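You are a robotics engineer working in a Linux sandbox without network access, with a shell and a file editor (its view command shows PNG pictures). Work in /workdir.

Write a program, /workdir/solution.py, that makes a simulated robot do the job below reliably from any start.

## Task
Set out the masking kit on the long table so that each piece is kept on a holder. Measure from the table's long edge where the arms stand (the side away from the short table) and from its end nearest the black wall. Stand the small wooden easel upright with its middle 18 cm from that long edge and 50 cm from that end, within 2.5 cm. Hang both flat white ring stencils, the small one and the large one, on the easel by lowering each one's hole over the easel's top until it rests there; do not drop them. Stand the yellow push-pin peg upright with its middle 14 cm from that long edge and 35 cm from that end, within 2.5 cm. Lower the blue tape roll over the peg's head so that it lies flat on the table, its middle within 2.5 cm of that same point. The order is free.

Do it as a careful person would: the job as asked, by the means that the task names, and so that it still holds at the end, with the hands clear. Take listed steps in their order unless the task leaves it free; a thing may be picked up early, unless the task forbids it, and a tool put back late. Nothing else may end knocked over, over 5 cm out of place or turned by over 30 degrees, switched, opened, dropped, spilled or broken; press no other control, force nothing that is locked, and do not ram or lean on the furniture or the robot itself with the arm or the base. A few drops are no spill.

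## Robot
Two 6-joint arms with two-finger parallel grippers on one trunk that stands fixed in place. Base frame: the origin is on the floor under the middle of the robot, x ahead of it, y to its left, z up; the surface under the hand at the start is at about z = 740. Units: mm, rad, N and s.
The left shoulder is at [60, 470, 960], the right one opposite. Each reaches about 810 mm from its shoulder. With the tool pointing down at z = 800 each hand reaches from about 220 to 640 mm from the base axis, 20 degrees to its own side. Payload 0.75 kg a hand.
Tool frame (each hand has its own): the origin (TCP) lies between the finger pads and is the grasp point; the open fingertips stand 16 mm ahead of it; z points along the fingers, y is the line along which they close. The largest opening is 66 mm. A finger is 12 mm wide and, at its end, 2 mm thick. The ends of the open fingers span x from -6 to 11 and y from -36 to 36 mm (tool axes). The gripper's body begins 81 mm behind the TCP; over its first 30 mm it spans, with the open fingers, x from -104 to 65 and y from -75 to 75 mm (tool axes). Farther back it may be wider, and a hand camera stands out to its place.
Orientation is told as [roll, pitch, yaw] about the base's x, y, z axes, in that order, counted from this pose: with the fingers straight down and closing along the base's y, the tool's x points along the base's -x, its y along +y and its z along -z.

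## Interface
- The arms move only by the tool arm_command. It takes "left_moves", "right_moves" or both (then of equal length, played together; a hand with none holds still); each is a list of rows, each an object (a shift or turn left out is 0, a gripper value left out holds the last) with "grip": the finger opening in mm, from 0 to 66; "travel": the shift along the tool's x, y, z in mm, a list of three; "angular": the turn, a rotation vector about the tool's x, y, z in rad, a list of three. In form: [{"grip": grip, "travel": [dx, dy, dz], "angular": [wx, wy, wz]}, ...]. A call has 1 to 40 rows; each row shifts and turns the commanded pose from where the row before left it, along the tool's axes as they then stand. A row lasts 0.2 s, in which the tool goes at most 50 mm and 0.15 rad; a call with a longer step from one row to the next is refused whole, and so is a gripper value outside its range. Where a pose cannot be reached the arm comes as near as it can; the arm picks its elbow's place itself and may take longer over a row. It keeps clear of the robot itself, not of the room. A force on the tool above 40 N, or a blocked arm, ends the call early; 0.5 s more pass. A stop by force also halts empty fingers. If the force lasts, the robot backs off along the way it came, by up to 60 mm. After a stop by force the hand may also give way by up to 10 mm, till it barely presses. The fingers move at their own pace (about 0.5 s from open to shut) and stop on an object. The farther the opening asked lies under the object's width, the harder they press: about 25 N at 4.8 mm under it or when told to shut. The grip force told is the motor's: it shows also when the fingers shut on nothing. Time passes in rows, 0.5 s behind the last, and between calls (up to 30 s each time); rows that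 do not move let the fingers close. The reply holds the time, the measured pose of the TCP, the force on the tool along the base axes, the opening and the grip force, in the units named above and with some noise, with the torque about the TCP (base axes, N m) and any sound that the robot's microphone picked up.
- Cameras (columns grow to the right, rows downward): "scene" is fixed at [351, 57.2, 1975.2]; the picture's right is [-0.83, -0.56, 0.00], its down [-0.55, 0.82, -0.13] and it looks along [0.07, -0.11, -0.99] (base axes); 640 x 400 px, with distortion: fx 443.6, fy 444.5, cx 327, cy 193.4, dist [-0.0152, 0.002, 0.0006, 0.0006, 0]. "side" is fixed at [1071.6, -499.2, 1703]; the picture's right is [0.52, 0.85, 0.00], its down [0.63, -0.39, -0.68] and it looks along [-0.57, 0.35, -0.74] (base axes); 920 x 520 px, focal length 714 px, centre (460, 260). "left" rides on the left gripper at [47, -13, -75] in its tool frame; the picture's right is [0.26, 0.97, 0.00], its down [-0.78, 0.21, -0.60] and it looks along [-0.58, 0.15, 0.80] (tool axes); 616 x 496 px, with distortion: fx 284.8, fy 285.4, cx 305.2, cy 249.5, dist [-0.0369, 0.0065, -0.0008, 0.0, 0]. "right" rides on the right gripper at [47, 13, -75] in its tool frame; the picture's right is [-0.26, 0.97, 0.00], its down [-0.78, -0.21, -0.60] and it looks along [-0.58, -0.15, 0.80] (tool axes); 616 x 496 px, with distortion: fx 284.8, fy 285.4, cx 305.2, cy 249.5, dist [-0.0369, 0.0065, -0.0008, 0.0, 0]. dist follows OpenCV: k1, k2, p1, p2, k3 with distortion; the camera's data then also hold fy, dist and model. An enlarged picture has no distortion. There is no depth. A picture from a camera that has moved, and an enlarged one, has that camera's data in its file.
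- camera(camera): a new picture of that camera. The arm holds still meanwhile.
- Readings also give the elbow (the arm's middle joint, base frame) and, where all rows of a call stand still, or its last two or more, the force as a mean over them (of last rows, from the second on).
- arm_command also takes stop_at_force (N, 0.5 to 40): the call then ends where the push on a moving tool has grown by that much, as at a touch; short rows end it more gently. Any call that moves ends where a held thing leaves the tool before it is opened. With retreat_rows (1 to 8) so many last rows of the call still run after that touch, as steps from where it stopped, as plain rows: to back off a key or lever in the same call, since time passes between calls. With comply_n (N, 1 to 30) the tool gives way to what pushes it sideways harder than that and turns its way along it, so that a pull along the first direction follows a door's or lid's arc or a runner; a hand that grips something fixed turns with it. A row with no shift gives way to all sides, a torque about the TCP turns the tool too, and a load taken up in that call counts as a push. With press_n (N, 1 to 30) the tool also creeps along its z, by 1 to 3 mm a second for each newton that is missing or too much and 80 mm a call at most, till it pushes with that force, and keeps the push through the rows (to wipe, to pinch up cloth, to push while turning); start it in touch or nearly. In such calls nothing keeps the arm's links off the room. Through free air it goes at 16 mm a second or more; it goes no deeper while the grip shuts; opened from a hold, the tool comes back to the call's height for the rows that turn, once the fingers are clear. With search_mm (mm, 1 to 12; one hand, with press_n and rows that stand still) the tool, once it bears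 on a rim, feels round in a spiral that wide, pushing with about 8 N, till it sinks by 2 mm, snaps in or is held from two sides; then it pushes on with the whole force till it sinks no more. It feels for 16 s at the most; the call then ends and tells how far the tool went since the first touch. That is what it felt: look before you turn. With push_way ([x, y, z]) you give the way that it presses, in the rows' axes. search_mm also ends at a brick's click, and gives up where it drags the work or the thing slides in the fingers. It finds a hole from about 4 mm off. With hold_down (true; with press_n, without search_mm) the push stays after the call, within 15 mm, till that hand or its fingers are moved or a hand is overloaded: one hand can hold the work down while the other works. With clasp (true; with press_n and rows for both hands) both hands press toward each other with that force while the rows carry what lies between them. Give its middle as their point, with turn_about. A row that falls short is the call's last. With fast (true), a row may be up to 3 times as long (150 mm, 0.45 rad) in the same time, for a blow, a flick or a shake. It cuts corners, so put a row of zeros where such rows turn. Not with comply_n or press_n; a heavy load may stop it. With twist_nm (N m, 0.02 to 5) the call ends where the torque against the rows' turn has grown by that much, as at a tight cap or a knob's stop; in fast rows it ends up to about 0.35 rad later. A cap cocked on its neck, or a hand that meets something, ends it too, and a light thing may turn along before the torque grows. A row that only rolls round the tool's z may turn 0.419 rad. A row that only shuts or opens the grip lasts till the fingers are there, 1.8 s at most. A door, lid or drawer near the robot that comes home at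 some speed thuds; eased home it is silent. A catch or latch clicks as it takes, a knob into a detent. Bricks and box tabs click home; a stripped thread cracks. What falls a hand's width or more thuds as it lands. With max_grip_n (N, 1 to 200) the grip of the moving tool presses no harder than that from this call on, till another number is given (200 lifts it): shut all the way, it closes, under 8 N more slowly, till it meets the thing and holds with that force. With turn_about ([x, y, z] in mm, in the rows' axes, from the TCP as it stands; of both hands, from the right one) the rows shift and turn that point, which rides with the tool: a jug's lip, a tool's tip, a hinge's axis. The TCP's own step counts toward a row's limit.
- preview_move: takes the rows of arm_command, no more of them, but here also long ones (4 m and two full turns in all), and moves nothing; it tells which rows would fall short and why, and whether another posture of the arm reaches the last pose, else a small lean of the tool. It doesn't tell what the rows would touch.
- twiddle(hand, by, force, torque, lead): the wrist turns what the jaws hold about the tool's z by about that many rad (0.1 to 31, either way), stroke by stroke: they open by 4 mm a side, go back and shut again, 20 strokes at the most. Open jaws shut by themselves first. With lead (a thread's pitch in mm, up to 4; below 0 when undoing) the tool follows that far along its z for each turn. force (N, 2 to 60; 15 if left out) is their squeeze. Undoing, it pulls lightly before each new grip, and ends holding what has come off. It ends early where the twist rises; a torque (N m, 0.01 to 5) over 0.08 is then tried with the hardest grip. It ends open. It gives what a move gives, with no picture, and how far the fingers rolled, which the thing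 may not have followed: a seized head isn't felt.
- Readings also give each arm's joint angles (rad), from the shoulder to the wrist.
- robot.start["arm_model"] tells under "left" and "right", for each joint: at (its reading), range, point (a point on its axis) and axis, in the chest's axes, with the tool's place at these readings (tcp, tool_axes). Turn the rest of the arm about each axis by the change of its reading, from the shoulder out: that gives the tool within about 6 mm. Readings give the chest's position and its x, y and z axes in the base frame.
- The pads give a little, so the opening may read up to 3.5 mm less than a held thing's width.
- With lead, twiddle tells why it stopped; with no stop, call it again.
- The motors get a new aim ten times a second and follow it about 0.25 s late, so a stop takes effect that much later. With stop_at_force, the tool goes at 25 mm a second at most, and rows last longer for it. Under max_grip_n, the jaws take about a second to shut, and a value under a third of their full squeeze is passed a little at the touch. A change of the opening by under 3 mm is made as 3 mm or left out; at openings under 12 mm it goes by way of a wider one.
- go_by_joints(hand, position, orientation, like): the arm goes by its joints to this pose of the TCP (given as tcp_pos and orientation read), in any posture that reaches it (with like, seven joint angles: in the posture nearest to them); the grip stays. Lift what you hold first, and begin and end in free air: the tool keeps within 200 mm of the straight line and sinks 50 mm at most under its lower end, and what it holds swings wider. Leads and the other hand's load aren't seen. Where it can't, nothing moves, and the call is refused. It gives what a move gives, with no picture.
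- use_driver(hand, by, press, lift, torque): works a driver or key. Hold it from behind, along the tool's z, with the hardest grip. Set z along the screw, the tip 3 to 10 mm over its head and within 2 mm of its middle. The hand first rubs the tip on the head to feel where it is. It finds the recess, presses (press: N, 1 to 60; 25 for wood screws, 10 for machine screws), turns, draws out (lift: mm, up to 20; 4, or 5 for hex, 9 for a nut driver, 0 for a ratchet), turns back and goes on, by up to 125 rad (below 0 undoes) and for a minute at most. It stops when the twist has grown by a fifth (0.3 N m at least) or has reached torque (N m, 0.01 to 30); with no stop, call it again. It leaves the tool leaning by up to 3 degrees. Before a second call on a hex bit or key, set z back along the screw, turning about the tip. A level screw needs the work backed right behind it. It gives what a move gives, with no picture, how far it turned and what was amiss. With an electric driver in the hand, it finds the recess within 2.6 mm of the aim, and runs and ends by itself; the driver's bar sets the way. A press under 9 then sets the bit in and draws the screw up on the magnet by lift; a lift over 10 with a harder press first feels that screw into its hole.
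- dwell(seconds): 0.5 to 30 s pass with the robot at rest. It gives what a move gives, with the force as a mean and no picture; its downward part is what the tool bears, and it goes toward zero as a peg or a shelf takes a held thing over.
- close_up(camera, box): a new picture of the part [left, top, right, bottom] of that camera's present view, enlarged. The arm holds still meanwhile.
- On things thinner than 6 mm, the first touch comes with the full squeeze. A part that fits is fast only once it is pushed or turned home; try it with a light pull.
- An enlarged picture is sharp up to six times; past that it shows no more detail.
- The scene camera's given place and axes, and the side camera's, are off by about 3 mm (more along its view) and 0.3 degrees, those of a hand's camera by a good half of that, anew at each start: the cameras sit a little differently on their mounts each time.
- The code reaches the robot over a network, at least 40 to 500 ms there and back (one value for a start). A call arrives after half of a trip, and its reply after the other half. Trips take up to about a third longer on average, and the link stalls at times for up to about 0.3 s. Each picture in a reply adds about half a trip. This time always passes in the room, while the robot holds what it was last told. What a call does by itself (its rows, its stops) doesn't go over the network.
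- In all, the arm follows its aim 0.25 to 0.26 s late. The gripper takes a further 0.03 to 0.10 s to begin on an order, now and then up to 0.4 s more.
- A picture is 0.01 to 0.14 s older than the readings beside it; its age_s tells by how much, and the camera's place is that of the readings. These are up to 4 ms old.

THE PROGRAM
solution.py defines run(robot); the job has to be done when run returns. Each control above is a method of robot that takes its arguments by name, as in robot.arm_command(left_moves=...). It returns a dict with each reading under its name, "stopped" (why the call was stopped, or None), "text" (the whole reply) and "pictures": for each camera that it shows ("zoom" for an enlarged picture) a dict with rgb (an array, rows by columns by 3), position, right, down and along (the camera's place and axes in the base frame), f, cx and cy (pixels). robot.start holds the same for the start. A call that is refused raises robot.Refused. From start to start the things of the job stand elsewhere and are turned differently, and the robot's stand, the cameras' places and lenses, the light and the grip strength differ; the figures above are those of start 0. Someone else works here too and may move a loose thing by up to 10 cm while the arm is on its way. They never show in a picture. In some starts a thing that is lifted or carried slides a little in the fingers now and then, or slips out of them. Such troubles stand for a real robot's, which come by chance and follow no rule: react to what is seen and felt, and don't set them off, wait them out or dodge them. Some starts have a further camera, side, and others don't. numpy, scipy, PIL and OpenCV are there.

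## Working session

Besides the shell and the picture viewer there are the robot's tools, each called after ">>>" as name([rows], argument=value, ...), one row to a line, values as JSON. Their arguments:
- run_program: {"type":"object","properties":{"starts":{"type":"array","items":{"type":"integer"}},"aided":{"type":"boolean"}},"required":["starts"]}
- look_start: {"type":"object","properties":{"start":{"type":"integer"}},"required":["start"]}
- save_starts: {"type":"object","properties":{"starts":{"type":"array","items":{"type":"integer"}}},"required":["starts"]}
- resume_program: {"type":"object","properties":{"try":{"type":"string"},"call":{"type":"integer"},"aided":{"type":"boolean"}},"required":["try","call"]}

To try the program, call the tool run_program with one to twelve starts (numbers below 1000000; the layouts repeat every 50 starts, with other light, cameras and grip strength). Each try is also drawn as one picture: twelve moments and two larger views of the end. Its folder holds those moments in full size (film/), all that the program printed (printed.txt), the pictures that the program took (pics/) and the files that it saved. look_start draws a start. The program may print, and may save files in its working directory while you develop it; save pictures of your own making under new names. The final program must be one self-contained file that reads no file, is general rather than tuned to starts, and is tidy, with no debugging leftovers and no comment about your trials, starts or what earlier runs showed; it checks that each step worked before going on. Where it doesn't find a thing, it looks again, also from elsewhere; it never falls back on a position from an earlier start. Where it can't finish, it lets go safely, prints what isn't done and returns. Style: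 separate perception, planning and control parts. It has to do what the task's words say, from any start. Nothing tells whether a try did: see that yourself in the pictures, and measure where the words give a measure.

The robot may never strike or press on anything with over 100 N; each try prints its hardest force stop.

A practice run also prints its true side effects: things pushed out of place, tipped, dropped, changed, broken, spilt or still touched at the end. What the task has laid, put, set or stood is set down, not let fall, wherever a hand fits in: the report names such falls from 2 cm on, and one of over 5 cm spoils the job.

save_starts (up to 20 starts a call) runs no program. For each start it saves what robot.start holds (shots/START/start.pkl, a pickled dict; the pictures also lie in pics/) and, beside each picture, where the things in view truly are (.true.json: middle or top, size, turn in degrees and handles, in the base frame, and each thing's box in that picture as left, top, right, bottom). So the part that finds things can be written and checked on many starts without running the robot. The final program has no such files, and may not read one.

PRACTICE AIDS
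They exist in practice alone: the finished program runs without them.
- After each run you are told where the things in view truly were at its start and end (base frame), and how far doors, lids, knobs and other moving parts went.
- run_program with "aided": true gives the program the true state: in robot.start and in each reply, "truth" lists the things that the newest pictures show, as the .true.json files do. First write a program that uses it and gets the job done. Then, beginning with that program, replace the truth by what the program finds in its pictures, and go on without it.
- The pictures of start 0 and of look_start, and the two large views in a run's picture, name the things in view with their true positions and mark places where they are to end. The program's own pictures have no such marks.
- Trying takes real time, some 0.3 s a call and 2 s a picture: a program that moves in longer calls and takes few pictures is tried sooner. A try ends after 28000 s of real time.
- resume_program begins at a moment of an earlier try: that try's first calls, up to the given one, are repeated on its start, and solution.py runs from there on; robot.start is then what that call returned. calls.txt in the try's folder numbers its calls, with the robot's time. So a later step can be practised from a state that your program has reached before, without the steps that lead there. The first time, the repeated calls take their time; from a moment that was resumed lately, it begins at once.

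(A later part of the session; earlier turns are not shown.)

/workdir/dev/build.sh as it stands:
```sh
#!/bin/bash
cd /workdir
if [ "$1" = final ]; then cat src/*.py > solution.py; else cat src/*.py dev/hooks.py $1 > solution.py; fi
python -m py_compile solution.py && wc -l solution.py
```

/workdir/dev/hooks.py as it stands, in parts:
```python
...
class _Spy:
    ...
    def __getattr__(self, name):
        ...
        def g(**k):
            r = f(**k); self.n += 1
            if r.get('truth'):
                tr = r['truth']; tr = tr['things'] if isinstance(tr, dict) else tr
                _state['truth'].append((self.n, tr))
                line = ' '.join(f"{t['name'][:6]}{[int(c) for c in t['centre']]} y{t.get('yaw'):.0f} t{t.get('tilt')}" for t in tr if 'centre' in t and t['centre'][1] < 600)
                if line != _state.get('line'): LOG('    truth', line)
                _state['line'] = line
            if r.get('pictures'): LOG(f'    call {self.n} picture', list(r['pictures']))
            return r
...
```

```bash
cd /workdir; sed -i "s/for t in tr if 'centre' in t and t\['centre'\]\[1\] < 600)/for t in tr if t['name'][:4] in ('mini', 'circ', 'canv', 'mask') and t['centre'][1] < 600)/; s/y{t.get('yaw'):.0f}/y{t.get('yaw')}/" dev/hooks.py; grep -n "line = " dev/hooks.py; dev/build.sh; rm -rf runs/009_start{2,3,6,8,9,10,11,12,13,18} runs/00[3-6]*; grep -v 'call ' runs/009_start5/log.txt | grep -v confirm | cut -c1-200 | head -130
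```

```text
72:                line = ' '.join(f"{t['name'][:6]}{[int(c) for c in t['centre']]} y{t.get('yaw')} t{t.get('tilt')}" for t in tr if t['name'][:4] in ('mini', 'circ', 'canv', 'mask') and t['centre'][1] < 600)
1593 solution.py
[   0.0]     truth mini e[555, -97, 810] y159 t0 circle[360, 111, 742] y180 t0 circle[365, 260, 742] y180 t0 canvas[709, -305, 755] y-173 t0 maskin[513, -279, 752] y14 t0
[  36.0] CAL [0.2, 0.4, 0.2, 0.2, 0.2, 0.2, 0.2, 0.3, 0.1, 0.1] [47, 45, 20, 55, 74, 65, 66, 51, 73, 65]
[  36.0] CAL [0.2, 0.4, 0.2, 0.2, 0.2, 0.2, 0.2, 0.3, 0.1, 0.1] [47, 45, 20, 55, 74, 65, 66, 51, 73, 65]
[  36.0] CORNER [ 329.1 -463.7    0. ] yaw -0 tilt 0.0 base [ 0.8 -3.5  0.3] [(array([ 0.7,  0.1, -0.4, -1.8,  0.8,  2. ]), array([ 2.3, -1. , -0.7])), (array([-0.3, -0.1, -0.1,  0.4,  1.6,  1. ]), ar
[  36.0] SURVEY 
      small ring: [362.8 109.    0.1] yaw 0 tilt 0.1 
      large ring: [367.7 257.7  -0.1] yaw 0 tilt 0.1 
      tape roll: [ 516.  -281.6   -0.1] yaw -0 tilt 0.1 
      peg: [ 712.3 -307.5   -0.1] yaw 0 tilt 0.1 
      easel: [557.5 -99.3   0.1] yaw 158 tilt 0.0
[  36.0] PLAN easel  ('right', 6.6, 1.2, 'lean 50', '[557.5 -99.3   0.1] yaw 158 tilt 0.0')
[  55.7]   right hover at [ 533.8 -170.4  194.8] err [-0.5 -0.3 -7.8] 0.8deg gap 66.0 gf 0.0 F [-11.0, -3.8, 2.2] bend 1.53
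[  55.7]   fit#6 small ring sup 0.99 vis 1.00 [362.2 109.2   0.1] yaw -0 tilt 0.1 d [-0.5  0.2 -0. ] rot [ 0.  0. -0.] watch
[  55.7]   fit#7 large ring sup 0.99 vis 1.00 [367.3 257.9  -0.2] yaw 0 tilt 0.1 d [-0.4  0.2 -0.1] rot [-0. -0. -0.] watch
[  55.7]   fit#8 tape roll sup 1.00 vis 0.39 [ 515.5 -282.2   -0.1] yaw -0 tilt 0.0 d [-0.5 -0.6 -0. ] rot [-0.  0.  0.] watch
[  55.7]   fit#9 peg sup 1.00 vis 1.00 [ 712.3 -306.2   -0.1] yaw 0 tilt 0.1 d [-0.   1.3 -0. ] rot [-0.  0.  0.] watch
[  55.7]   fit#10 easel sup 0.97 vis 0.67 [ 556.9 -101.8    0.3] yaw 158 tilt 0.1 d [-0.6 -2.6  0.3] rot [ 0.1  0.1 -0.3] check_place
[  58.2]   fit#11 easel sup 0.96 vis 0.70 [ 557.2 -101.2   -0.1] yaw 158 tilt 0.1 d [-0.3 -1.9 -0.1] rot [-0.1  0.1 -0.2] check_place
[  61.2]   right follow at [ 538.1 -144.7   98.4] err [ -2.8  -2.7 -10.1] 1.1deg gap 24.2 gf 0.0 F [-13.1, -6.6, 4.6] bend 1.43
[  62.1]   right settle at [ 540.6 -142.   107.2] err [-0.3  0.  -1.4] 0.3deg gap 24.2 gf 0.1 F [2.0, 0.4, -7.3] bend 1.43
[  62.1]   fit#12 easel sup 0.98 vis 0.62 [ 556.7 -100.9    0.1] yaw 158 tilt 0.0 d [-0.4  0.3  0.1] rot [-0.   0.  -0.1] check_place
[  64.4]   right follow at [ 546.5 -123.8   90.8] err [-1.   0.1 -1.6] 0.1deg gap 24.2 gf 0.0 F [-12.7, -8.3, 5.2] bend 1.36
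[  64.4]   right settle at [ 546.5 -123.8   90.8] err [-1.   0.1 -1.6] 0.1deg gap 24.2 gf 0.0 F [-12.7, -8.3, 5.2] bend 1.36
[  64.4]   fit#13 easel sup 0.99 vis 0.54 [ 556.8 -101.1    0. ] yaw 158 tilt 0.0 d [ 0.1 -0.2  0. ] rot [-0.  -0.   0.1] check_place
[  64.4]     truth mini e[554, -97, 811] y158 t0 circle[360, 111, 742] y180 t0 circle[365, 260, 742] y180 t0 canvas[709, -305, 755] y-173 t0 maskin[513, -279, 752] y14 t0
[  65.8]   right set_grip at [ 547.5 -123.3   91.1] err [-0.   0.6 -1.3] 0.5deg gap 5.5 gf 33.2 F [-12.6, -7.6, 5.5] bend 1.36
[  65.8]     truth mini e[554, -97, 834] y157 t0 circle[360, 111, 742] y180 t0 circle[365, 260, 742] y180 t0 canvas[709, -305, 755] y-173 t0 maskin[513, -279, 752] y14 t0
[  67.7]   right follow at [ 546.7 -123.   115.1] err [-0.7  0.3 -1. ] 0.3deg gap 5.5 gf 33.0 F [-0.1, -0.8, -8.4] bend 1.36
[  67.7]   fit#14 easel sup 0.98 vis 0.43 [ 555.6 -100.2   24. ] yaw 157 tilt 0.4 d [ 0.3 -0.3  1.3] rot [-0.1  0.2 -0.9] check_hold
[  67.7]     truth mini e[554, -97, 835] y157 t0 circle[360, 111, 742] y180 t0 circle[365, 260, 742] y180 t0 canvas[709, -305, 755] y-173 t0 maskin[513, -279, 752] y14 t0
[  67.7]   fit#15 small ring sup 0.99 vis 1.00 [362.2 109.2   0. ] yaw -0 tilt 0.1 d [-0.5  0.2 -0. ] rot [ 0.  0. -0.] watch
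[  67.7]   fit#16 large ring sup 0.99 vis 1.00 [367.3 257.9  -0.2] yaw 0 tilt 0.1 d [-0.4  0.1 -0.1] rot [-0. -0.  0.] watch
[  67.7]   fit#17 tape roll sup 1.00 vis 0.19 [ 516.1 -280.9   -0.1] yaw -0 tilt 0.0 d [0.1 0.7 0. ] rot [-0. -0. -0.] watch
[  67.7]   fit#18 peg sup 1.00 vis 1.00 [ 712.3 -306.    -0.1] yaw 0 tilt 0.1 d [ 0.   1.5 -0. ] rot [-0.  0.  0.] watch
[  67.7]     truth mini e[547, -80, 835] y158 t0 circle[360, 111, 742] y180 t0 circle[365, 260, 742] y180 t0 canvas[709, -305, 755] y-173 t0 maskin[513, -279, 752] y14 t0
[  70.1]   right follow at [ 540.6 -106.3  115.9] err [-1.4  0.1 -2.6] 0.4deg gap 5.5 gf 33.2 F [-13.7, -8.6, 4.2] bend 1.34
[  70.1]   fit#19 easel sup 0.98 vis 0.43 [548.9 -83.1  24.7] yaw 158 tilt 0.4 d [-0.1  0.2 -0.2] rot [ 0.1 -0.  -0. ] check_hold
[  70.1]   fit#20 small ring sup 0.99 vis 1.00 [362.2 109.2   0.1] yaw -0 tilt 0.1 d [-0.6  0.2 -0. ] rot [0. 0. 0.] watch
[  70.1]   fit#21 large ring sup 0.99 vis 1.00 [367.3 257.9  -0.2] yaw 0 tilt 0.1 d [-0.5  0.2 -0.1] rot [-0. -0. -0.] watch
[  70.1]   fit#22 tape roll sup 1.00 vis 0.29 [ 516.3 -280.5   -0.1] yaw -0 tilt 0.0 d [0.3 1.1 0. ] rot [-0. -0.  0.] watch
[  70.1]   fit#23 peg sup 1.00 vis 1.00 [ 712.3 -306.    -0.1] yaw 0 tilt 0.1 d [-0.   1.4 -0. ] rot [-0.  0.  0.] watch
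[  70.1]     truth mini e[506, 40, 834] y165 t1 circle[360, 111, 742] y180 t0 circle[365, 260, 742] y180 t0 canvas[709, -305, 755] y-173 t0 maskin[513, -279, 752] y14 t0
[  73.5]   right follow at [502.1  12.4 115.2] err [-1.9  0.4 -3.4] 0.7deg gap 5.5 gf 33.5 F [-15.3, -13.3, 3.8] bend 1.06
[  73.5]   fit#24 easel sup 0.98 vis 0.43 [508.   36.2  23.7] yaw 165 tilt 0.7 d [-0.   0.4 -0.4] rot [ 0.1 -0.   0. ] check_hold
[  73.5]     truth mini e[504, 40, 821] y165 t0 circle[360, 111, 742] y180 t0 circle[365, 260, 742] y180 t0 canvas[709, -305, 755] y-173 t0 maskin[513, -279, 752] y14 t0
[  75.4]   right follow at [500.7  12.5 102.1] err [-3.2  1.  -3.6] 0.2deg gap 5.5 gf 33.5 F [3.3, 2.5, 3.5] bend 1.08
[  75.4]     truth mini e[508, 38, 824] y165 t0 circle[360, 111, 742] y180 t0 circle[365, 260, 742] y180 t0 canvas[709, -305, 755] y-173 t0 maskin[513, -279, 752] y14 t0
[  76.3]   right settle at [504.6  10.6 105. ] err [ 0.7 -0.9 -0.6] 0.3deg gap 5.5 gf 33.2 F [-16.5, -12.7, 4.4] bend 1.06
[  76.3]   fit#25 easel sup 0.98 vis 0.43 [510.1  34.8  13.3] yaw 165 tilt 0.5 d [-0.2 -0.1 -0.1] rot [ 0.1 -0.1 -0.2] check_hold
[  76.3]     truth mini e[509, 39, 812] y165 t0 circle[360, 111, 742] y180 t0 circle[365, 260, 742] y180 t0 canvas[709, -305, 755] y-173 t0 maskin[513, -279, 752] y14 t0
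[  78.6]   right follow at [505.5  11.4  92.6] err [ 1.5 -0.   0.8] 0.5deg gap 5.5 gf 33.1 F [-11.3, -9.0, 5.0] bend 1.06
[  78.6]   right settle at [505.5  11.4  92.6] err [ 1.5 -0.   0.8] 0.5deg gap 5.5 gf 33.1 F [-11.3, -9.0, 5.0] bend 1.06
[  78.6]     truth mini e[509, 37, 810] y166 t0 circle[360, 111, 742] y180 t0 circle[365, 260, 742] y180 t0 canvas[709, -305, 755] y-173 t0 maskin[513, -279, 752] y14 t0
[  79.7]   right set_grip at [507.4  11.7  93.4] err [3.4 0.2 1.7] 0.6deg gap 15.5 gf 0.1 F [-4.7, -3.4, 4.6] bend 1.06
[  85.2]   right withdraw at [497.7 -40.5 270.6] err [ 0.7 -1.6 -0.2] 0.4deg gap 15.5 gf 0.0 F [9.6, 7.9, -4.5] bend 1.30
[  85.2] PUT easel [510.1  36.    0. ] yaw 165 tilt 0.0
[  87.9] SURVEY 
      small ring: [362.8 109.    0.1] yaw 0 tilt 0.1 
      large ring: [367.6 257.8  -0.1] yaw 0 tilt 0.1 
      tape roll: [ 516.  -281.6   -0.1] yaw -0 tilt 0.0 
      peg: [ 712.2 -307.5   -0.1] yaw 0 tilt 0.1 
      easel: [511.7  34.7   0.1] yaw 166 tilt 0.1
[  87.9] PLAN peg  ('right', 22, 1.2, 'lean 35', '[ 712.2 -307.5   -0.1] yaw 180 tilt 0.1')
[  94.2]   right hover at [ 680.9 -302.4  173.5] err [ -1.3   0.8 -10.8] 1.0deg gap 66.0 gf 0.0 F [-15.0, -5.2, 0.4] bend 1.11
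[  94.2]   fit#31 small ring sup 0.99 vis 1.00 [362.2 109.2   0.1] yaw -0 tilt 0.1 d [-0.5  0.2 -0. ] rot [ 0.  0. -0.] watch
[  94.2]   fit#32 large ring sup 0.99 vis 1.00 [367.3 257.9  -0.2] yaw 0 tilt 0.1 d [-0.4  0.1 -0.1] rot [-0. -0.  0.] watch
[  94.2]   fit#33 tape roll sup 0.99 vis 1.00 [ 516.  -281.3   -0.1] yaw 0 tilt 0.0 d [-0.   0.2 -0.1] rot [-0.  0. -0.] watch
[  94.2]   fit#34 easel sup 0.94 vis 0.78 [511.8  35.    0.1] yaw 165 tilt 0.1 d [0.1 0.3 0. ] rot [-0.   0.  -0.2] watch
[  94.2]   fit#35 peg sup 1.00 vis 1.00 [ 711.6 -306.2   -0.4] yaw 180 tilt 0.2 d [-0.6  1.3 -0.4] rot [-0.1  0.2  0. ] check_place
[  97.0]   fit#36 peg sup 1.00 vis 1.00 [ 711.9 -305.9   -0.7] yaw 180 tilt 0.1 d [-0.3  1.6 -0.7] rot [-0.1  0.1  0. ] check_place
[ 100.1]   right follow at [ 689.5 -306.9   34.8] err [ -5.2  -1.  -11.7] 0.9deg gap 50.0 gf 0.2 F [-20.4, -7.2, 5.9] bend 0.97
[ 102.0]   right settle at [ 696.  -307.4   47.8] err [ 1.3 -1.5  1.3] 0.5deg gap 50.0 gf 0.1 F [-2.9, -1.5, -7.1] bend 0.94
[ 102.0]   fit#37 peg sup 1.00 vis 1.00 [ 711.9 -305.9   -0.1] yaw 180 tilt 0.0 d [-0.   0.  -0.1] rot [-0.  0.  0.] check_place
[ 104.5]   right follow at [ 709.4 -306.2   24.5] err [ 0.4 -0.3 -1.5] 0.4deg gap 50.0 gf 0.0 F [-21.1, -6.1, 4.3] bend 0.83
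[ 104.5]   right settle at [ 709.4 -306.2   24.5] err [ 0.4 -0.3 -1.5] 0.4deg gap 50.0 gf 0.0 F [-21.1, -6.1, 4.3] bend 0.83
[ 104.5]   fit#38 peg sup 1.00 vis 1.00 [ 711.6 -306.3    0.3] yaw 180 tilt 0.0 d [-0.3 -0.4  0.3] rot [0. 0. 0.] check_place
[ 105.9]   right set_grip at [ 709.8 -307.5   24.7] err [ 0.8 -1.6 -1.3] 0.6deg gap 22.0 gf 33.2 F [-12.7, -3.6, 4.4] bend 0.82
[ 105.9]     truth mini e[509, 37, 810] y166 t0 circle[360, 111, 742] y180 t0 circle[365, 260, 742] y180 t0 canvas[710, -306, 780] y-173 t0 maskin[513, -279, 752] y14 t0
[ 107.3]   right follow at [ 710.9 -308.4   49.7] err [ 1.1 -0.9  0.1] 0.4deg gap 22.0 gf 33.1 F [2.5, 0.0, -7.7] bend 0.82
[ 107.3]   fit#39 peg sup 1.00 vis 0.33 [ 713.1 -307.6   25. ] yaw 179 tilt 0.5 d [-1.2  0.2  0.9] rot [ 0.2  0.7 -0. ] check_hold
[ 107.3]   fit#40 small ring sup 0.99 vis 1.00 [362.2 109.2   0.1] yaw -0 tilt 0.1 d [-0.6  0.1 -0. ] rot [0. 0. 0.] watch
[ 107.3]   fit#41 large ring sup 0.99 vis 1.00 [367.3 257.9  -0.2] yaw 0 tilt 0.1 d [-0.4  0.1 -0.1] rot [-0. -0.  0.] watch
[ 107.3]   fit#42 tape roll sup 0.99 vis 0.88 [ 516.  -281.4   -0.1] yaw 0 tilt 0.0 d [-0.   0.1 -0.1] rot [-0.  0.  0.] watch
[ 107.3]   fit#43 easel sup 0.94 vis 0.78 [511.9  35.1   0.1] yaw 166 tilt 0.1 d [0.2 0.4 0. ] rot [-0.1  0.  -0. ] watch
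[ 107.3]     truth mini e[509, 37, 810] y166 t0 circle[360, 111, 742] y180 t0 circle[365, 260, 742] y180 t0 canvas[523, -153, 781] y-173 t1 maskin[513, -279, 752] y14 t0
[ 113.1]   right follow at [ 522.9 -156.2   51.2] err [1.7 0.3 1. ] 0.6deg gap 22.0 gf 33.1 F [14.0, 11.3, -7.9] bend 1.39
[ 113.1]   fit#44 peg sup 1.00 vis 0.33 [ 524.7 -155.    26.8] yaw 179 tilt 0.3 d [-0.2 -0.1  0.6] rot [-0.2 -0.3 -0. ] check_hold
[ 113.1]     truth mini e[509, 37, 810] y166 t0 circle[360, 111, 742] y180 t0 circle[365, 260, 742] y180 t0 canvas[523, -154, 782] y-173 t1 maskin[513, -279, 752] y14 t0
[ 113.1]   fit#45 small ring sup 0.99 vis 1.00 [362.2 109.2   0.1] yaw -0 tilt 0.1 d [-0.5  0.1 -0. ] rot [ 0.  0. -0.] watch
[ 113.1]   fit#46 large ring sup 0.99 vis 1.00 [367.3 257.9  -0.2] yaw 0 tilt 0.1 d [-0.4  0.1 -0.1] rot [-0. -0. -0.] watch
[ 113.1]   fit#47 tape roll sup 1.00 vis 0.74 [ 515.9 -281.2   -0.1] yaw 0 tilt 0.0 d [-0.1  0.4 -0. ] rot [-0.  0.  0.] watch
[ 113.1]   fit#48 easel sup 0.94 vis 0.78 [511.8  35.1   0.1] yaw 166 tilt 0.1 d [0.1 0.4 0. ] rot [-0.1  0.  -0.2] watch
[ 113.1]     truth mini e[509, 37, 810] y166 t0 circle[360, 111, 742] y180 t0 circle[365, 260, 742] y180 t0 canvas[470, -110, 782] y-173 t1 maskin[513, -279, 752] y14 t0
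[ 115.7]   right follow at [ 470.2 -112.4   51.6] err [1.7 1.7 2.1] 0.3deg gap 21.9 gf 32.9 F [10.5, 12.0, -8.0] bend 1.41
[ 115.7]   fit#49 peg sup 1.00 vis 0.33 [ 471.8 -111.4   27.6] yaw 180 tilt 0.4 d [-0.2  0.1  0.5] rot [ 0.1 -0.4  0. ] check_hold
[ 115.7]     truth mini e[509, 37, 810] y166 t0 circle[360, 111, 742] y180 t0 circle[365, 260, 742] y180 t0 canvas[470, -110, 770] y-172 t1 maskin[513, -279, 752] y14 t0
[ 117.6]   right follow at [ 469.2 -113.4   39.4] err [0.6 0.8 1.4] 0.2deg gap 21.9 gf 32.7 F [3.8, 3.4, 4.0] bend 1.42
[ 117.6]   right settle at [ 469.2 -113.4   39.4] err [0.6 0.8 1.4] 0.2deg gap 21.9 gf 32.7 F [3.8, 3.4, 4.0] bend 1.42
[ 117.6]     truth mini e[509, 37, 810] y166 t0 circle[360, 111, 742] y180 t0 circle[365, 260, 742] y180 t0 canvas[469, -110, 770] y-172 t1 maskin[513, -279, 752] y14 t0
[ 117.6]   fit#50 peg sup 1.00 vis 0.33 [ 470.7 -112.5   15.9] yaw 180 tilt 0.5 d [-0.2 -0.   0.1] rot [-0.1 -0.3 -0. ] check_hold
[ 117.6]     truth mini e[509, 37, 810] y166 t0 circle[360, 111, 742] y180 t0 circle[365, 260, 742] y180 t0 canvas[470, -111, 755] y-173 t1 maskin[513, -279, 752] y14 t0
[ 119.9]   right follow at [ 469.5 -113.9   24.6] err [0.9 0.1 0.6] 0.4deg gap 21.9 gf 33.1 F [0.5, 0.9, 6.3] bend 1.42
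[ 119.9]   right settle at [ 469.5 -113.9   24.6] err [0.9 0.1 0.6] 0.4deg gap 21.9 gf 33.1 F [0.5, 0.9, 6.3] bend 1.42
[ 119.9]     truth mini e[509, 37, 810] y166 t0 circle[360, 111, 742] y180 t0 circle[365, 260, 742] y180 t0 canvas[470, -111, 755] y-173 t0 maskin[513, -279, 752] y14 t0
[ 121.3]   right set_grip at [ 469.4 -112.9   24.2] err [0.8 1.1 0.2] 0.3deg gap 30.9 gf 0.1 F [1.5, 3.0, 4.6] bend 1.42
[ 126.6]   right withdraw at [439.9 -98.2 247.7] err [0.6 0.2 2. ] 0.5deg gap 30.9 gf 0.1 F [7.6, 10.9, -2.6] bend 1.53
[ 126.6] PUT peg [ 469.8 -113.9    0. ] yaw 180 tilt 0.0
[ 129.7] SURVEY 
      small ring: [362.8 109.    0.1] yaw 0 tilt 0.1 
      large ring: [367.7 257.8  -0.1] yaw -0 tilt 0.1 
      tape roll: [ 516.  -281.6   -0.1] yaw -0 tilt 0.0 
      peg: [ 473.1 -113.1   -0. ] yaw 180 tilt 0.0 
      easel: [511.8  34.7   0.1] yaw 166 tilt 0.1
[ 129.7] PLAN tape roll  ('right', 13.0, 0.0, 'lean 0', '[ 516.  -281.6   -0.1] yaw 165 tilt 0.0')
[ 135.9]   right hover at [ 492.1 -268.4  189.7] err [-0.9 -0.  -5.8] 0.5deg gap 65.9 gf 0.1 F [-9.1, -4.9, 0.9] bend 1.42
[ 135.9]   fit#56 small ring sup 0.99 vis 1.00 [362.2 109.2   0.1] yaw -0 tilt 0.1 d [-0.5  0.1 -0. ] rot [0. 0. 0.] watch
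[ 135.9]   fit#57 large ring sup 0.99 vis 1.00 [367.3 257.9  -0.2] yaw 0 tilt 0.1 d [-0.4  0.1 -0.1] rot [-0. -0.  0.] watch
[ 135.9]   fit#58 peg sup 0.82 vis 1.00 [ 473.6 -111.4   -0.1] yaw 180 tilt 0.1 d [ 0.6  1.7 -0. ] rot [ 0. -0.  0.] watch
[ 135.9]   fit#59 easel sup 0.94 vis 0.78 [511.8  35.    0.1] yaw 165 tilt 0.1 d [0.  0.4 0. ] rot [-0.1  0.  -0.3] watch
[ 135.9]   fit#60 tape roll sup 1.00 vis 1.00 [ 516.  -281.    -0.3] yaw 165 tilt 0.0 d [-0.1  0.6 -0.3] rot [-0.  0.  0.] check_place
[ 139.0]   fit#61 tape roll sup 1.00 vis 0.81 [ 515.6 -281.1    0.5] yaw 165 tilt 0.0 d [-0.5  0.5  0.5] rot [-0.  0.  0.] check_place
[ 141.4]   right follow at [ 473.4 -276.4   40.1] err [-4.  -1.5 -7.9] 0.9deg gap 34.9 gf 0.0 F [3.7, 1.1, 5.5] bend 1.45
[ 142.2]   right settle at [ 476.6 -274.6   46.3] err [-0.8  0.3 -1.7] 0.4deg gap 34.9 gf 0.1 F [-3.0, -0.8, -8.4] bend 1.44
[ 142.2]   fit#62 tape roll sup 1.00 vis 0.64 [ 515.4 -281.1    0.7] yaw 165 tilt 0.1 d [-0.1 -0.1  0.7] rot [-0.   0.1  0. ] check_place
[ 144.1]   right follow at [ 475.5 -275.4   21.3] err [-1.8 -0.4 -1.7] 0.3deg gap 34.9 gf 0.0 F [0.9, 0.8, 4.4] bend 1.45
[ 145.8]   right settle at [ 477.5 -275.4   23.1] err [ 0.2 -0.3  0.1] 0.2deg gap 34.9 gf 0.1 F [15.3, 5.8, -7.5] bend 1.44
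[ 145.8]   fit#63 tape roll sup 1.00 vis 0.58 [ 515.  -281.2    0.7] yaw 165 tilt 0.1 d [-0.4 -0.1  0.7] rot [-0.   0.1  0. ] check_place
[ 145.8]     truth mini e[509, 37, 810] y166 t0 circle[360, 111, 742] y180 t0 circle[365, 260, 742] y180 t0 canvas[470, -111, 755] y-173 t0 maskin[511, -284, 752] y5 t0
[ 147.2]   right set_grip at [ 475.6 -275.8   23.3] err [-1.7 -0.7  0.3] 0.2deg gap 10.2 gf 33.0 F [4.1, 2.2, -2.2] bend 1.45
[ 147.2]     truth mini e[509, 37, 810] y166 t0 circle[360, 111, 742] y180 t0 circle[365, 260, 742] y180 t0 canvas[470, -111, 755] y-173 t0 maskin[509, -285, 776] y5 t0
```

```bash
cd /workdir; ls; wc -l src/*.py solution.py; cat dev/build.sh; cat src/10_basics.py src/15_models.py
```

```text
__pycache__
dev
pics
runs
shots
solution.py
src
start0
tri.py
viz
   217 src/10_basics.py
   159 src/15_models.py
   201 src/20_view.py
   128 src/30_things.py
    46 src/35_cameras.py
   344 src/40_planning.py
   177 src/50_control.py
   238 src/60_job.py
  1593 solution.py
  3103 total
#!/bin/bash
cd /workdir
if [ "$1" = final ]; then cat src/*.py > solution.py; else cat src/*.py dev/hooks.py $1 > solution.py; fi
python -m py_compile solution.py && wc -l solution.py
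"""Sets out the masking kit: easel and peg on their marks, rings on the easel, tape round the peg.

All places are told in the frame of a flat map of the table that the scene camera gives at the
beginning. Each arm learns where its hand truly is in that frame by matching the pictures of its
own camera with the map. Units: mm, rad, N, s.
"""
import collections
import contextlib
import copy
import dataclasses
import functools
import itertools

import cv2
import numpy as np
from scipy.optimize import least_squares
from scipy.spatial import ConvexHull, KDTree
from scipy.spatial.transform import Rotation

TABLE_Z = 740.0
UP = np.array([0.0, 0.0, 1.0])
HANDS = ("left", "right")


class Setback(Exception):
    """A step did not work out; the job looks afresh and tries again."""


# ======================================================================================
# Geometry
# ======================================================================================

def pose(rotation=np.eye(3), place=(0, 0, 0)):
    """4x4 poses from rotations and places; leading axes are broadcast."""
    rotation, place = np.asarray(rotation, float), np.asarray(place, float)
    out = np.zeros(np.broadcast_shapes(rotation.shape[:-2], place.shape[:-1]) + (4, 4))
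    out[..., :3, :3], out[..., :3, 3], out[..., 3, 3] = rotation, place, 1
    return out


def shift(x=0.0, y=0.0, z=0.0):
    return pose(place=(x, y, z))


def about(axis, angle):
    """Rotation matrices about the x (0), y (1) or z (2) axis."""
    angle = np.asarray(angle, float)
    i, j = (axis + 1) % 3, (axis + 2) % 3
    out = np.zeros(angle.shape + (3, 3))
    out[..., axis, axis] = 1
    out[..., i, i] = out[..., j, j] = np.cos(angle)
    out[..., j, i], out[..., i, j] = np.sin(angle), -np.sin(angle)
    return out


def inverse(frame):
    back = np.swapaxes(frame[..., :3, :3], -1, -2)
    return pose(back, -(back @ frame[..., :3, 3:])[..., 0])


def carry(frame, points):
    """Points (n, 3) given in a frame, or in each of several, told in the frame's parent."""
    return points @ np.swapaxes(frame[..., :3, :3], -1, -2) + frame[..., None, :3, 3]


def twist(six):
    """The pose for a rotation vector followed by a place."""
    return pose(cv2.Rodrigues(np.array(six[:3], float))[0], six[3:])


def turn_between(a, b):
    """The rotation vector, in a's axes, that turns pose a into pose b."""
    return Rotation.from_matrix(a[:3, :3].T @ b[:3, :3]).as_rotvec()


def distance(a, b):
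    return float(np.linalg.norm(a[:3, 3] - b[:3, 3]))


def apart(a, b):
    """The distance of two poses as seen from above."""
    return float(np.linalg.norm(a[:2, 3] - b[:2, 3]))


def tilt_of(frame):
    return float(np.arccos(np.clip(frame[2, 2], -1, 1)))


def heading(frame):
    return np.arctan2(frame[..., 1, 0] - frame[..., 0, 1], frame[..., 0, 0] + frame[..., 1, 1])


def on_table(x, y, yaw=0.0):
    return pose(about(2, yaw), np.stack(np.broadcast_arrays(x, y, TABLE_Z), -1))


def raised(frame, height):
    return pose(place=np.multiply.outer(height, UP)) @ frame


def levelled(frame):
    return on_table(*frame[:2, 3], heading(frame))


def unit(vectors):
    return vectors / np.maximum(np.linalg.norm(vectors, axis=-1, keepdims=True), 1e-9)


def circle(count):
    angle = np.arange(count) * 2 * np.pi / count
    return np.stack([np.cos(angle), np.sin(angle), 0 * angle], -1)


def box_corners(xs, ys, zs):
    return np.array(list(itertools.product(xs, ys, zs)), float)


def line_of_poses(a, b, step=10.0):
    """Poses from a (left out) to b on a straight line, about `step` mm apart."""
    turn = turn_between(a, b)
    count = int(max(distance(a, b), 200 * np.linalg.norm(turn)) / step) + 1
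    part = np.arange(1, count + 1)[:, None] / count
    return pose(a[:3, :3] @ Rotation.from_rotvec(part * turn).as_matrix(),
                a[:3, 3] + part * (b[:3, 3] - a[:3, 3]))


def path_through(poses, step=10.0):
    legs = [line_of_poses(a, b, step) for a, b in zip(poses, poses[1:])]
    return np.concatenate([poses[0][None]] + legs)


def tool_reading(reply, hand):
    turn = Rotation.from_euler("xyz", reply[hand + "_orientation"]).as_matrix()
    return pose(turn @ about(1, np.pi), reply[hand + "_tcp_pos"])


class Kinematics:
    """One arm with a ball wrist. `base`, `offsets` and `mount` hold what calibration finds:
    the robot's pose in the map, the joints' zero errors and the hand camera's mounting error."""

    JOINTS = [0, 1, 3, 4, 5, 6]

    def __init__(self, start, hand):
        model = start["arm_model"][hand]
        at, self.limits, points, axes = (np.array(model[key], float)[self.JOINTS]
                                         for key in ("at", "range", "point", "axis"))
        frame, straight = shift(*start["chest position"]), []
        for angle, point, axis in zip(at, points, unit(axes)):
            straight.append(carry(frame, point[None])[0])
            frame = frame @ shift(*point) @ twist([*(-angle * axis), 0, 0, 0]) @ shift(*-point)
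        side = np.sign(axes[0, 2])
        self.signs = np.array([side, 1, 1, side, 1, side])
        self.shoulder = straight[1]
        upper = straight[2] - straight[1]
        self.upper, self.crook = np.hypot(upper[0], upper[2]), np.arctan2(upper[0], upper[2])
        self.fore = np.linalg.norm(straight[4] - straight[2])
        self.hand = np.linalg.norm(np.array(model["tcp"]) - points[4])
        self.base, self.offsets, self.mount = np.eye(4), np.zeros(6), np.eye(4)
        self.seat = inverse(tool_reading(start, hand)) @ View(start["pictures"][hand]).place

    def nominal(self, joints):
        """The tool's pose as the robot itself reckons it."""
        a = np.moveaxis(joints * self.signs, -1, 0)
        first, second = a[1] + self.crook, a[1] + a[2]
        out = self.upper * np.sin(first) + self.fore * np.sin(second)
        up = self.upper * np.cos(first) + self.fore * np.cos(second)
        wrist = self.shoulder + np.stack([out * np.cos(a[0]), out * np.sin(a[0]), up], -1)
        turn = about(2, a[0]) @ about(1, second) @ about(2, a[3]) @ about(1, a[4]) @ about(2, a[5])
        return pose(turn, wrist + self.hand * turn[..., 2])

    def tool(self, joints):
        """The tool's true pose in the map."""
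        return self.base @ self.nominal(joints + self.offsets)

    def camera(self, joints):
        """The hand camera's true pose in the map."""
        return self.tool(joints) @ self.mount @ self.seat

    def joints(self, tool):
        """The joint readings at which the tool truly has a pose."""
        return self.solve(inverse(self.base) @ tool) - self.offsets

    def solve(self, tool):
        """The joints for a pose as the robot reckons it, elbow up; NaN beyond reach."""
        wrist = tool[..., :3, 3] - self.hand * tool[..., :3, 2] - self.shoulder
        waist = np.arctan2(wrist[..., 1], wrist[..., 0])
        out = np.hypot(wrist[..., 0], wrist[..., 1])
        cosine = ((out ** 2 + wrist[..., 2] ** 2 - self.upper ** 2 - self.fore ** 2)
                  / (2 * self.upper * self.fore))
        bend = np.arccos(np.where(np.abs(cosine) < 1, cosine, np.nan))
        first = np.arctan2(out, wrist[..., 2]) - np.arctan2(
            self.fore * np.sin(bend), self.upper + self.fore * np.cos(bend))
        rest = about(1, -first - bend) @ about(2, -waist) @ tool[..., :3, :3]
        angles = np.stack([waist, first - self.crook, bend + self.crook,
                           np.arctan2(rest[..., 1, 2], rest[..., 0, 2]),
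                           np.arccos(np.clip(rest[..., 2, 2], -1, 1)),
                           np.arctan2(rest[..., 2, 1], -rest[..., 2, 0])], -1)
        return angles * self.signs

    def slack(self, joints):
        """How far (rad) a posture is from joint limits, a straight wrist and a stretched elbow;
        near the last, the joints' friction reads as a large force on the tool."""
        room = np.minimum(joints - self.limits[:, 0], self.limits[:, 1] - joints).min(-1)
        room = np.minimum.reduce([room, 0.55 * (joints[..., 2] - self.crook - 0.45),
                                  joints[..., 4] - 0.15, 1.9 - np.abs(joints[..., 3])])
        return np.nan_to_num(room, nan=-1.0)

    @staticmethod
    def swung_up(joints, angles):
        """Postures with the whole arm swung up from the shoulder by each of the angles."""
        return joints[..., None, :] - np.outer(angles, np.eye(6)[1])

    def pointing(self, place, lean=0.0, roll=0.0):
        """A tool pose at a place, its fingers leaning away from the shoulder."""
        bearing = np.arctan2(place[1] - self.shoulder[1], place[0] - self.shoulder[0])
        return pose(about(2, bearing) @ about(1, np.pi - lean) @ about(2, roll), place)


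# ======================================================================================
# Models of the kit and of the gripper
# ======================================================================================

class Shape:
    """A thing's build in its own frame (origin under its middle, z up): outline samples for
    the cameras, and convex pieces filled with balls (x, y, z, radius)."""

    def __init__(self, name, colour, contrast, is_round):
        self.name, self.colour, self.contrast, self.is_round = name, colour, contrast, is_round
        self.far, self.near, self.tangent, self.outward = np.zeros((4, 0, 3))
        self.girth, self.balls, self.pieces = np.zeros(0), np.zeros((0, 4)), []

    def add_samples(self, far, near, tangent, outward, girth):
        far, near, tangent, outward = np.broadcast_arrays(far, near, tangent, outward)
        self.far, self.near = np.vstack([self.far, far]), np.vstack([self.near, near])
        self.tangent = np.vstack([self.tangent, tangent])
        self.outward = np.vstack([self.outward, outward])
        self.girth = np.r_[self.girth, np.full(len(far), girth)]

    def add_rod(self, a, b, radius, count):
        points = np.linspace(a, b, count + 2)[1:-1]
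        for side in (1, -1):
            self.add_samples(points, points, side * unit(np.subtract(b, a)), np.zeros(3), radius)
        along = unit(np.subtract(b, a))
        out = unit(np.cross(along, circle(8)))
        self.add_samples(b + radius * out, b + radius * out, np.cross(along, out), out, 0)
        self.add_piece(np.linspace(a, b - along * 2, 48), radius)

    def add_rim(self, far, near, count, hole=False):
        """A round edge: (radius, height) of the circle that makes the outline on the side
        away from the camera, and of the one that does on the side towards it."""
        out = circle(count)
        self.add_samples(out * far[0] + UP * far[1], out * near[0] + UP * near[1],
                         np.cross(UP, out), -out if hole else out, 0)

    def add_board(self, low, high):
        corners = np.array([[low[0], low[1], 0], [high[0], low[1], 0],
                            [high[0], high[1], 0], [low[0], high[1], 0]], float)
        for a, b in zip(corners, np.roll(corners, -1, 0)):
            points = np.linspace(a, b, int(np.linalg.norm(b - a) / 8) + 2)[1:-1]
            self.add_samples(points + UP * high[2], points + UP * low[2], unit(b - a),
                             np.cross(unit(b - a), UP), 0)
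        spans = (np.linspace(a + 2.5, b - 2.5, n) for a, b, n in zip(low, high, (17, 5, 1)))
        self.add_piece(box_corners(*spans), 2.5)

    def add_band(self, radii, heights, radius):
        """A flat ring's body, sector by sector."""
        spokes = circle(24)
        for pair in zip(spokes, np.roll(spokes, 1, 0)):
            self.add_piece([spoke * r + UP * z for spoke in pair for r in radii for z in heights],
                           radius)

    def add_piece(self, centres, radius):
        self.pieces.append((np.array(centres, float), radius))
        balls = np.c_[centres, np.full(len(centres), radius)]
        self.balls = np.unique(np.vstack([self.balls, balls]), axis=0)

    @property
    def radius(self):
        return (np.hypot(*self.balls.T[:2]) + self.balls[:, 3]).max()

    @property
    def height(self):
        return (self.balls[:, 2] + self.balls[:, 3]).max()

    def balls_at(self, frame):
        return np.c_[carry(frame, self.balls[:, :3]), self.balls[:, 3]]

    def outline(self, frames, eye, some=slice(None)):
        """Outline points and their outward ways as seen from `eye`, in the thing's frame."""
        sight = carry(inverse(frames), eye[None]) - self.far[some]
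        girth, outward = self.girth[some, None], self.outward[some]
        facing = (sight * outward).sum(-1, keepdims=True) * sight[..., 2:] > 0
        outward = np.where(girth > 0, unit(np.cross(self.tangent[some], sight)), outward)
        return np.where(facing, self.near[some], self.far[some]) + girth * outward, outward

    def covers(self, frame, eye, points):
        """Whether points of the thing's frame are in line with its own body, seen from `eye`."""
        eye = carry(inverse(frame), eye[None])
        spans = np.linalg.norm(np.cross(unit(points - eye)[:, None], self.balls[:, :3] - eye), axis=-1)
        return (spans < self.balls[:, 3] + 0.8).any(1)


LEGS = np.array([[[40.5, -37.5, 1], [8, -2, 140]], [[-40.5, -37.5, 1], [-8, -2, 140]],
                 [[0, 48.8, 1], [0, 0, 135]]])
LEG_RADIUS = 3.3
LEDGE = np.array([[-50, -52, 30.5], [50, -28, 35.5]])
RING_WALL, RING_THICKNESS = 20.0, 4.0
TAPE_BORE, TAPE_RADIUS, TAPE_HEIGHT = 32.0, 45.0, 24.0


def make_easel():
    easel = Shape("easel", "warm", 0.2, False)
    for foot, top in LEGS:
        easel.add_rod(foot, top, LEG_RADIUS, 14)
    easel.add_board(*LEDGE)
    return easel


def make_ring(name, bore):
    ring = Shape(name, "bright", 0.035, True)
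    ring.bore = bore
    ring.add_rim((bore + RING_WALL - 0.4, 3.2), (bore + RING_WALL - 0.4, 2.3), 48)
    ring.add_rim((bore, 3.8), (bore, 3.5), 48, hole=True)
    ring.add_band((bore + 2, bore + RING_WALL - 2), [2], 2)
    return ring


def make_peg():
    peg = Shape("peg", "yellow", 0.2, True)
    peg.add_rim((10.7, 29.5), (11.6, 0), 40)
    peg.add_piece(np.vstack([circle(8) * 8 + UP * height for height in (4, 26)]), 4)
    return peg


def make_tape():
    tape = Shape("tape roll", "blue", 0.2, True)
    tape.add_rim((TAPE_RADIUS, 22.4), (TAPE_RADIUS, 0), 48)
    tape.add_rim((TAPE_BORE + 4, 23.4), (TAPE_BORE + 4, 23.4), 48, hole=True)
    tape.add_band([38.5], (6.5, 17.5), 6.5)
    return tape


EASEL, PEG, TAPE = make_easel(), make_peg(), make_tape()
LARGE_RING, SMALL_RING = make_ring("large ring", 45.0), make_ring("small ring", 30.0)
RINGS = (LARGE_RING, SMALL_RING)
KIT = (EASEL, PEG, TAPE) + RINGS

# Where things are to stand: (from the long edge, from the end).
EASEL_MARK, PEG_MARK = (180.0, 500.0), (140.0, 350.0)

FULL_OPENING = 66.0
FINGERTIP, FINGERTIP_WIDTH = np.array([3.3, 0, 16.0]), 9.5
# Cuts across a finger: (z, least x, most x, thickness).
FINGER_CUTS = ((16, -2, 8.5, 2.5), (0, -6, 14, 9), (-20, -13, 20, 19), (-40, -22, 27, 28),
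               (-54, -26, 29, 30), (-76, -19, 21, 30))
# The slab that the arms are mounted on, in the robot's frame.
STAND = box_corners((-200, 188), (-620, 620), (800, 862))


def finger_corners(opening):
    """Corner points of the two fingers, in tool axes."""
    finger = np.vstack([box_corners((left, right), (opening / 2, opening / 2 + thickness), [z])
                        for z, left, right, thickness in FINGER_CUTS])
    return [finger, finger * [1, -1, 1]]


@functools.cache
def gripper_corners(opening):
    """Convex parts of the gripper: fingers, rail, bracket, hand camera and wrist."""
    rail = np.vstack([box_corners((-19, 22), (-77, 77), (-102, -74)),
                      box_corners((-36, 33), (-40, 40), (-104, -96))])
    bracket = np.vstack([box_corners([x], (-22, 22), [z]) for x, z in (
        (-100, -94), (-111, -112), (-111, -123), (-73, -139), (-25, -135), (-25, -85))])
    return finger_corners(opening) + [rail, bracket, box_corners((20, 66), (-35, 35), (-94, -70)),
                                      box_corners((-32, 32), (-32, 32), (-235, -100))]
```

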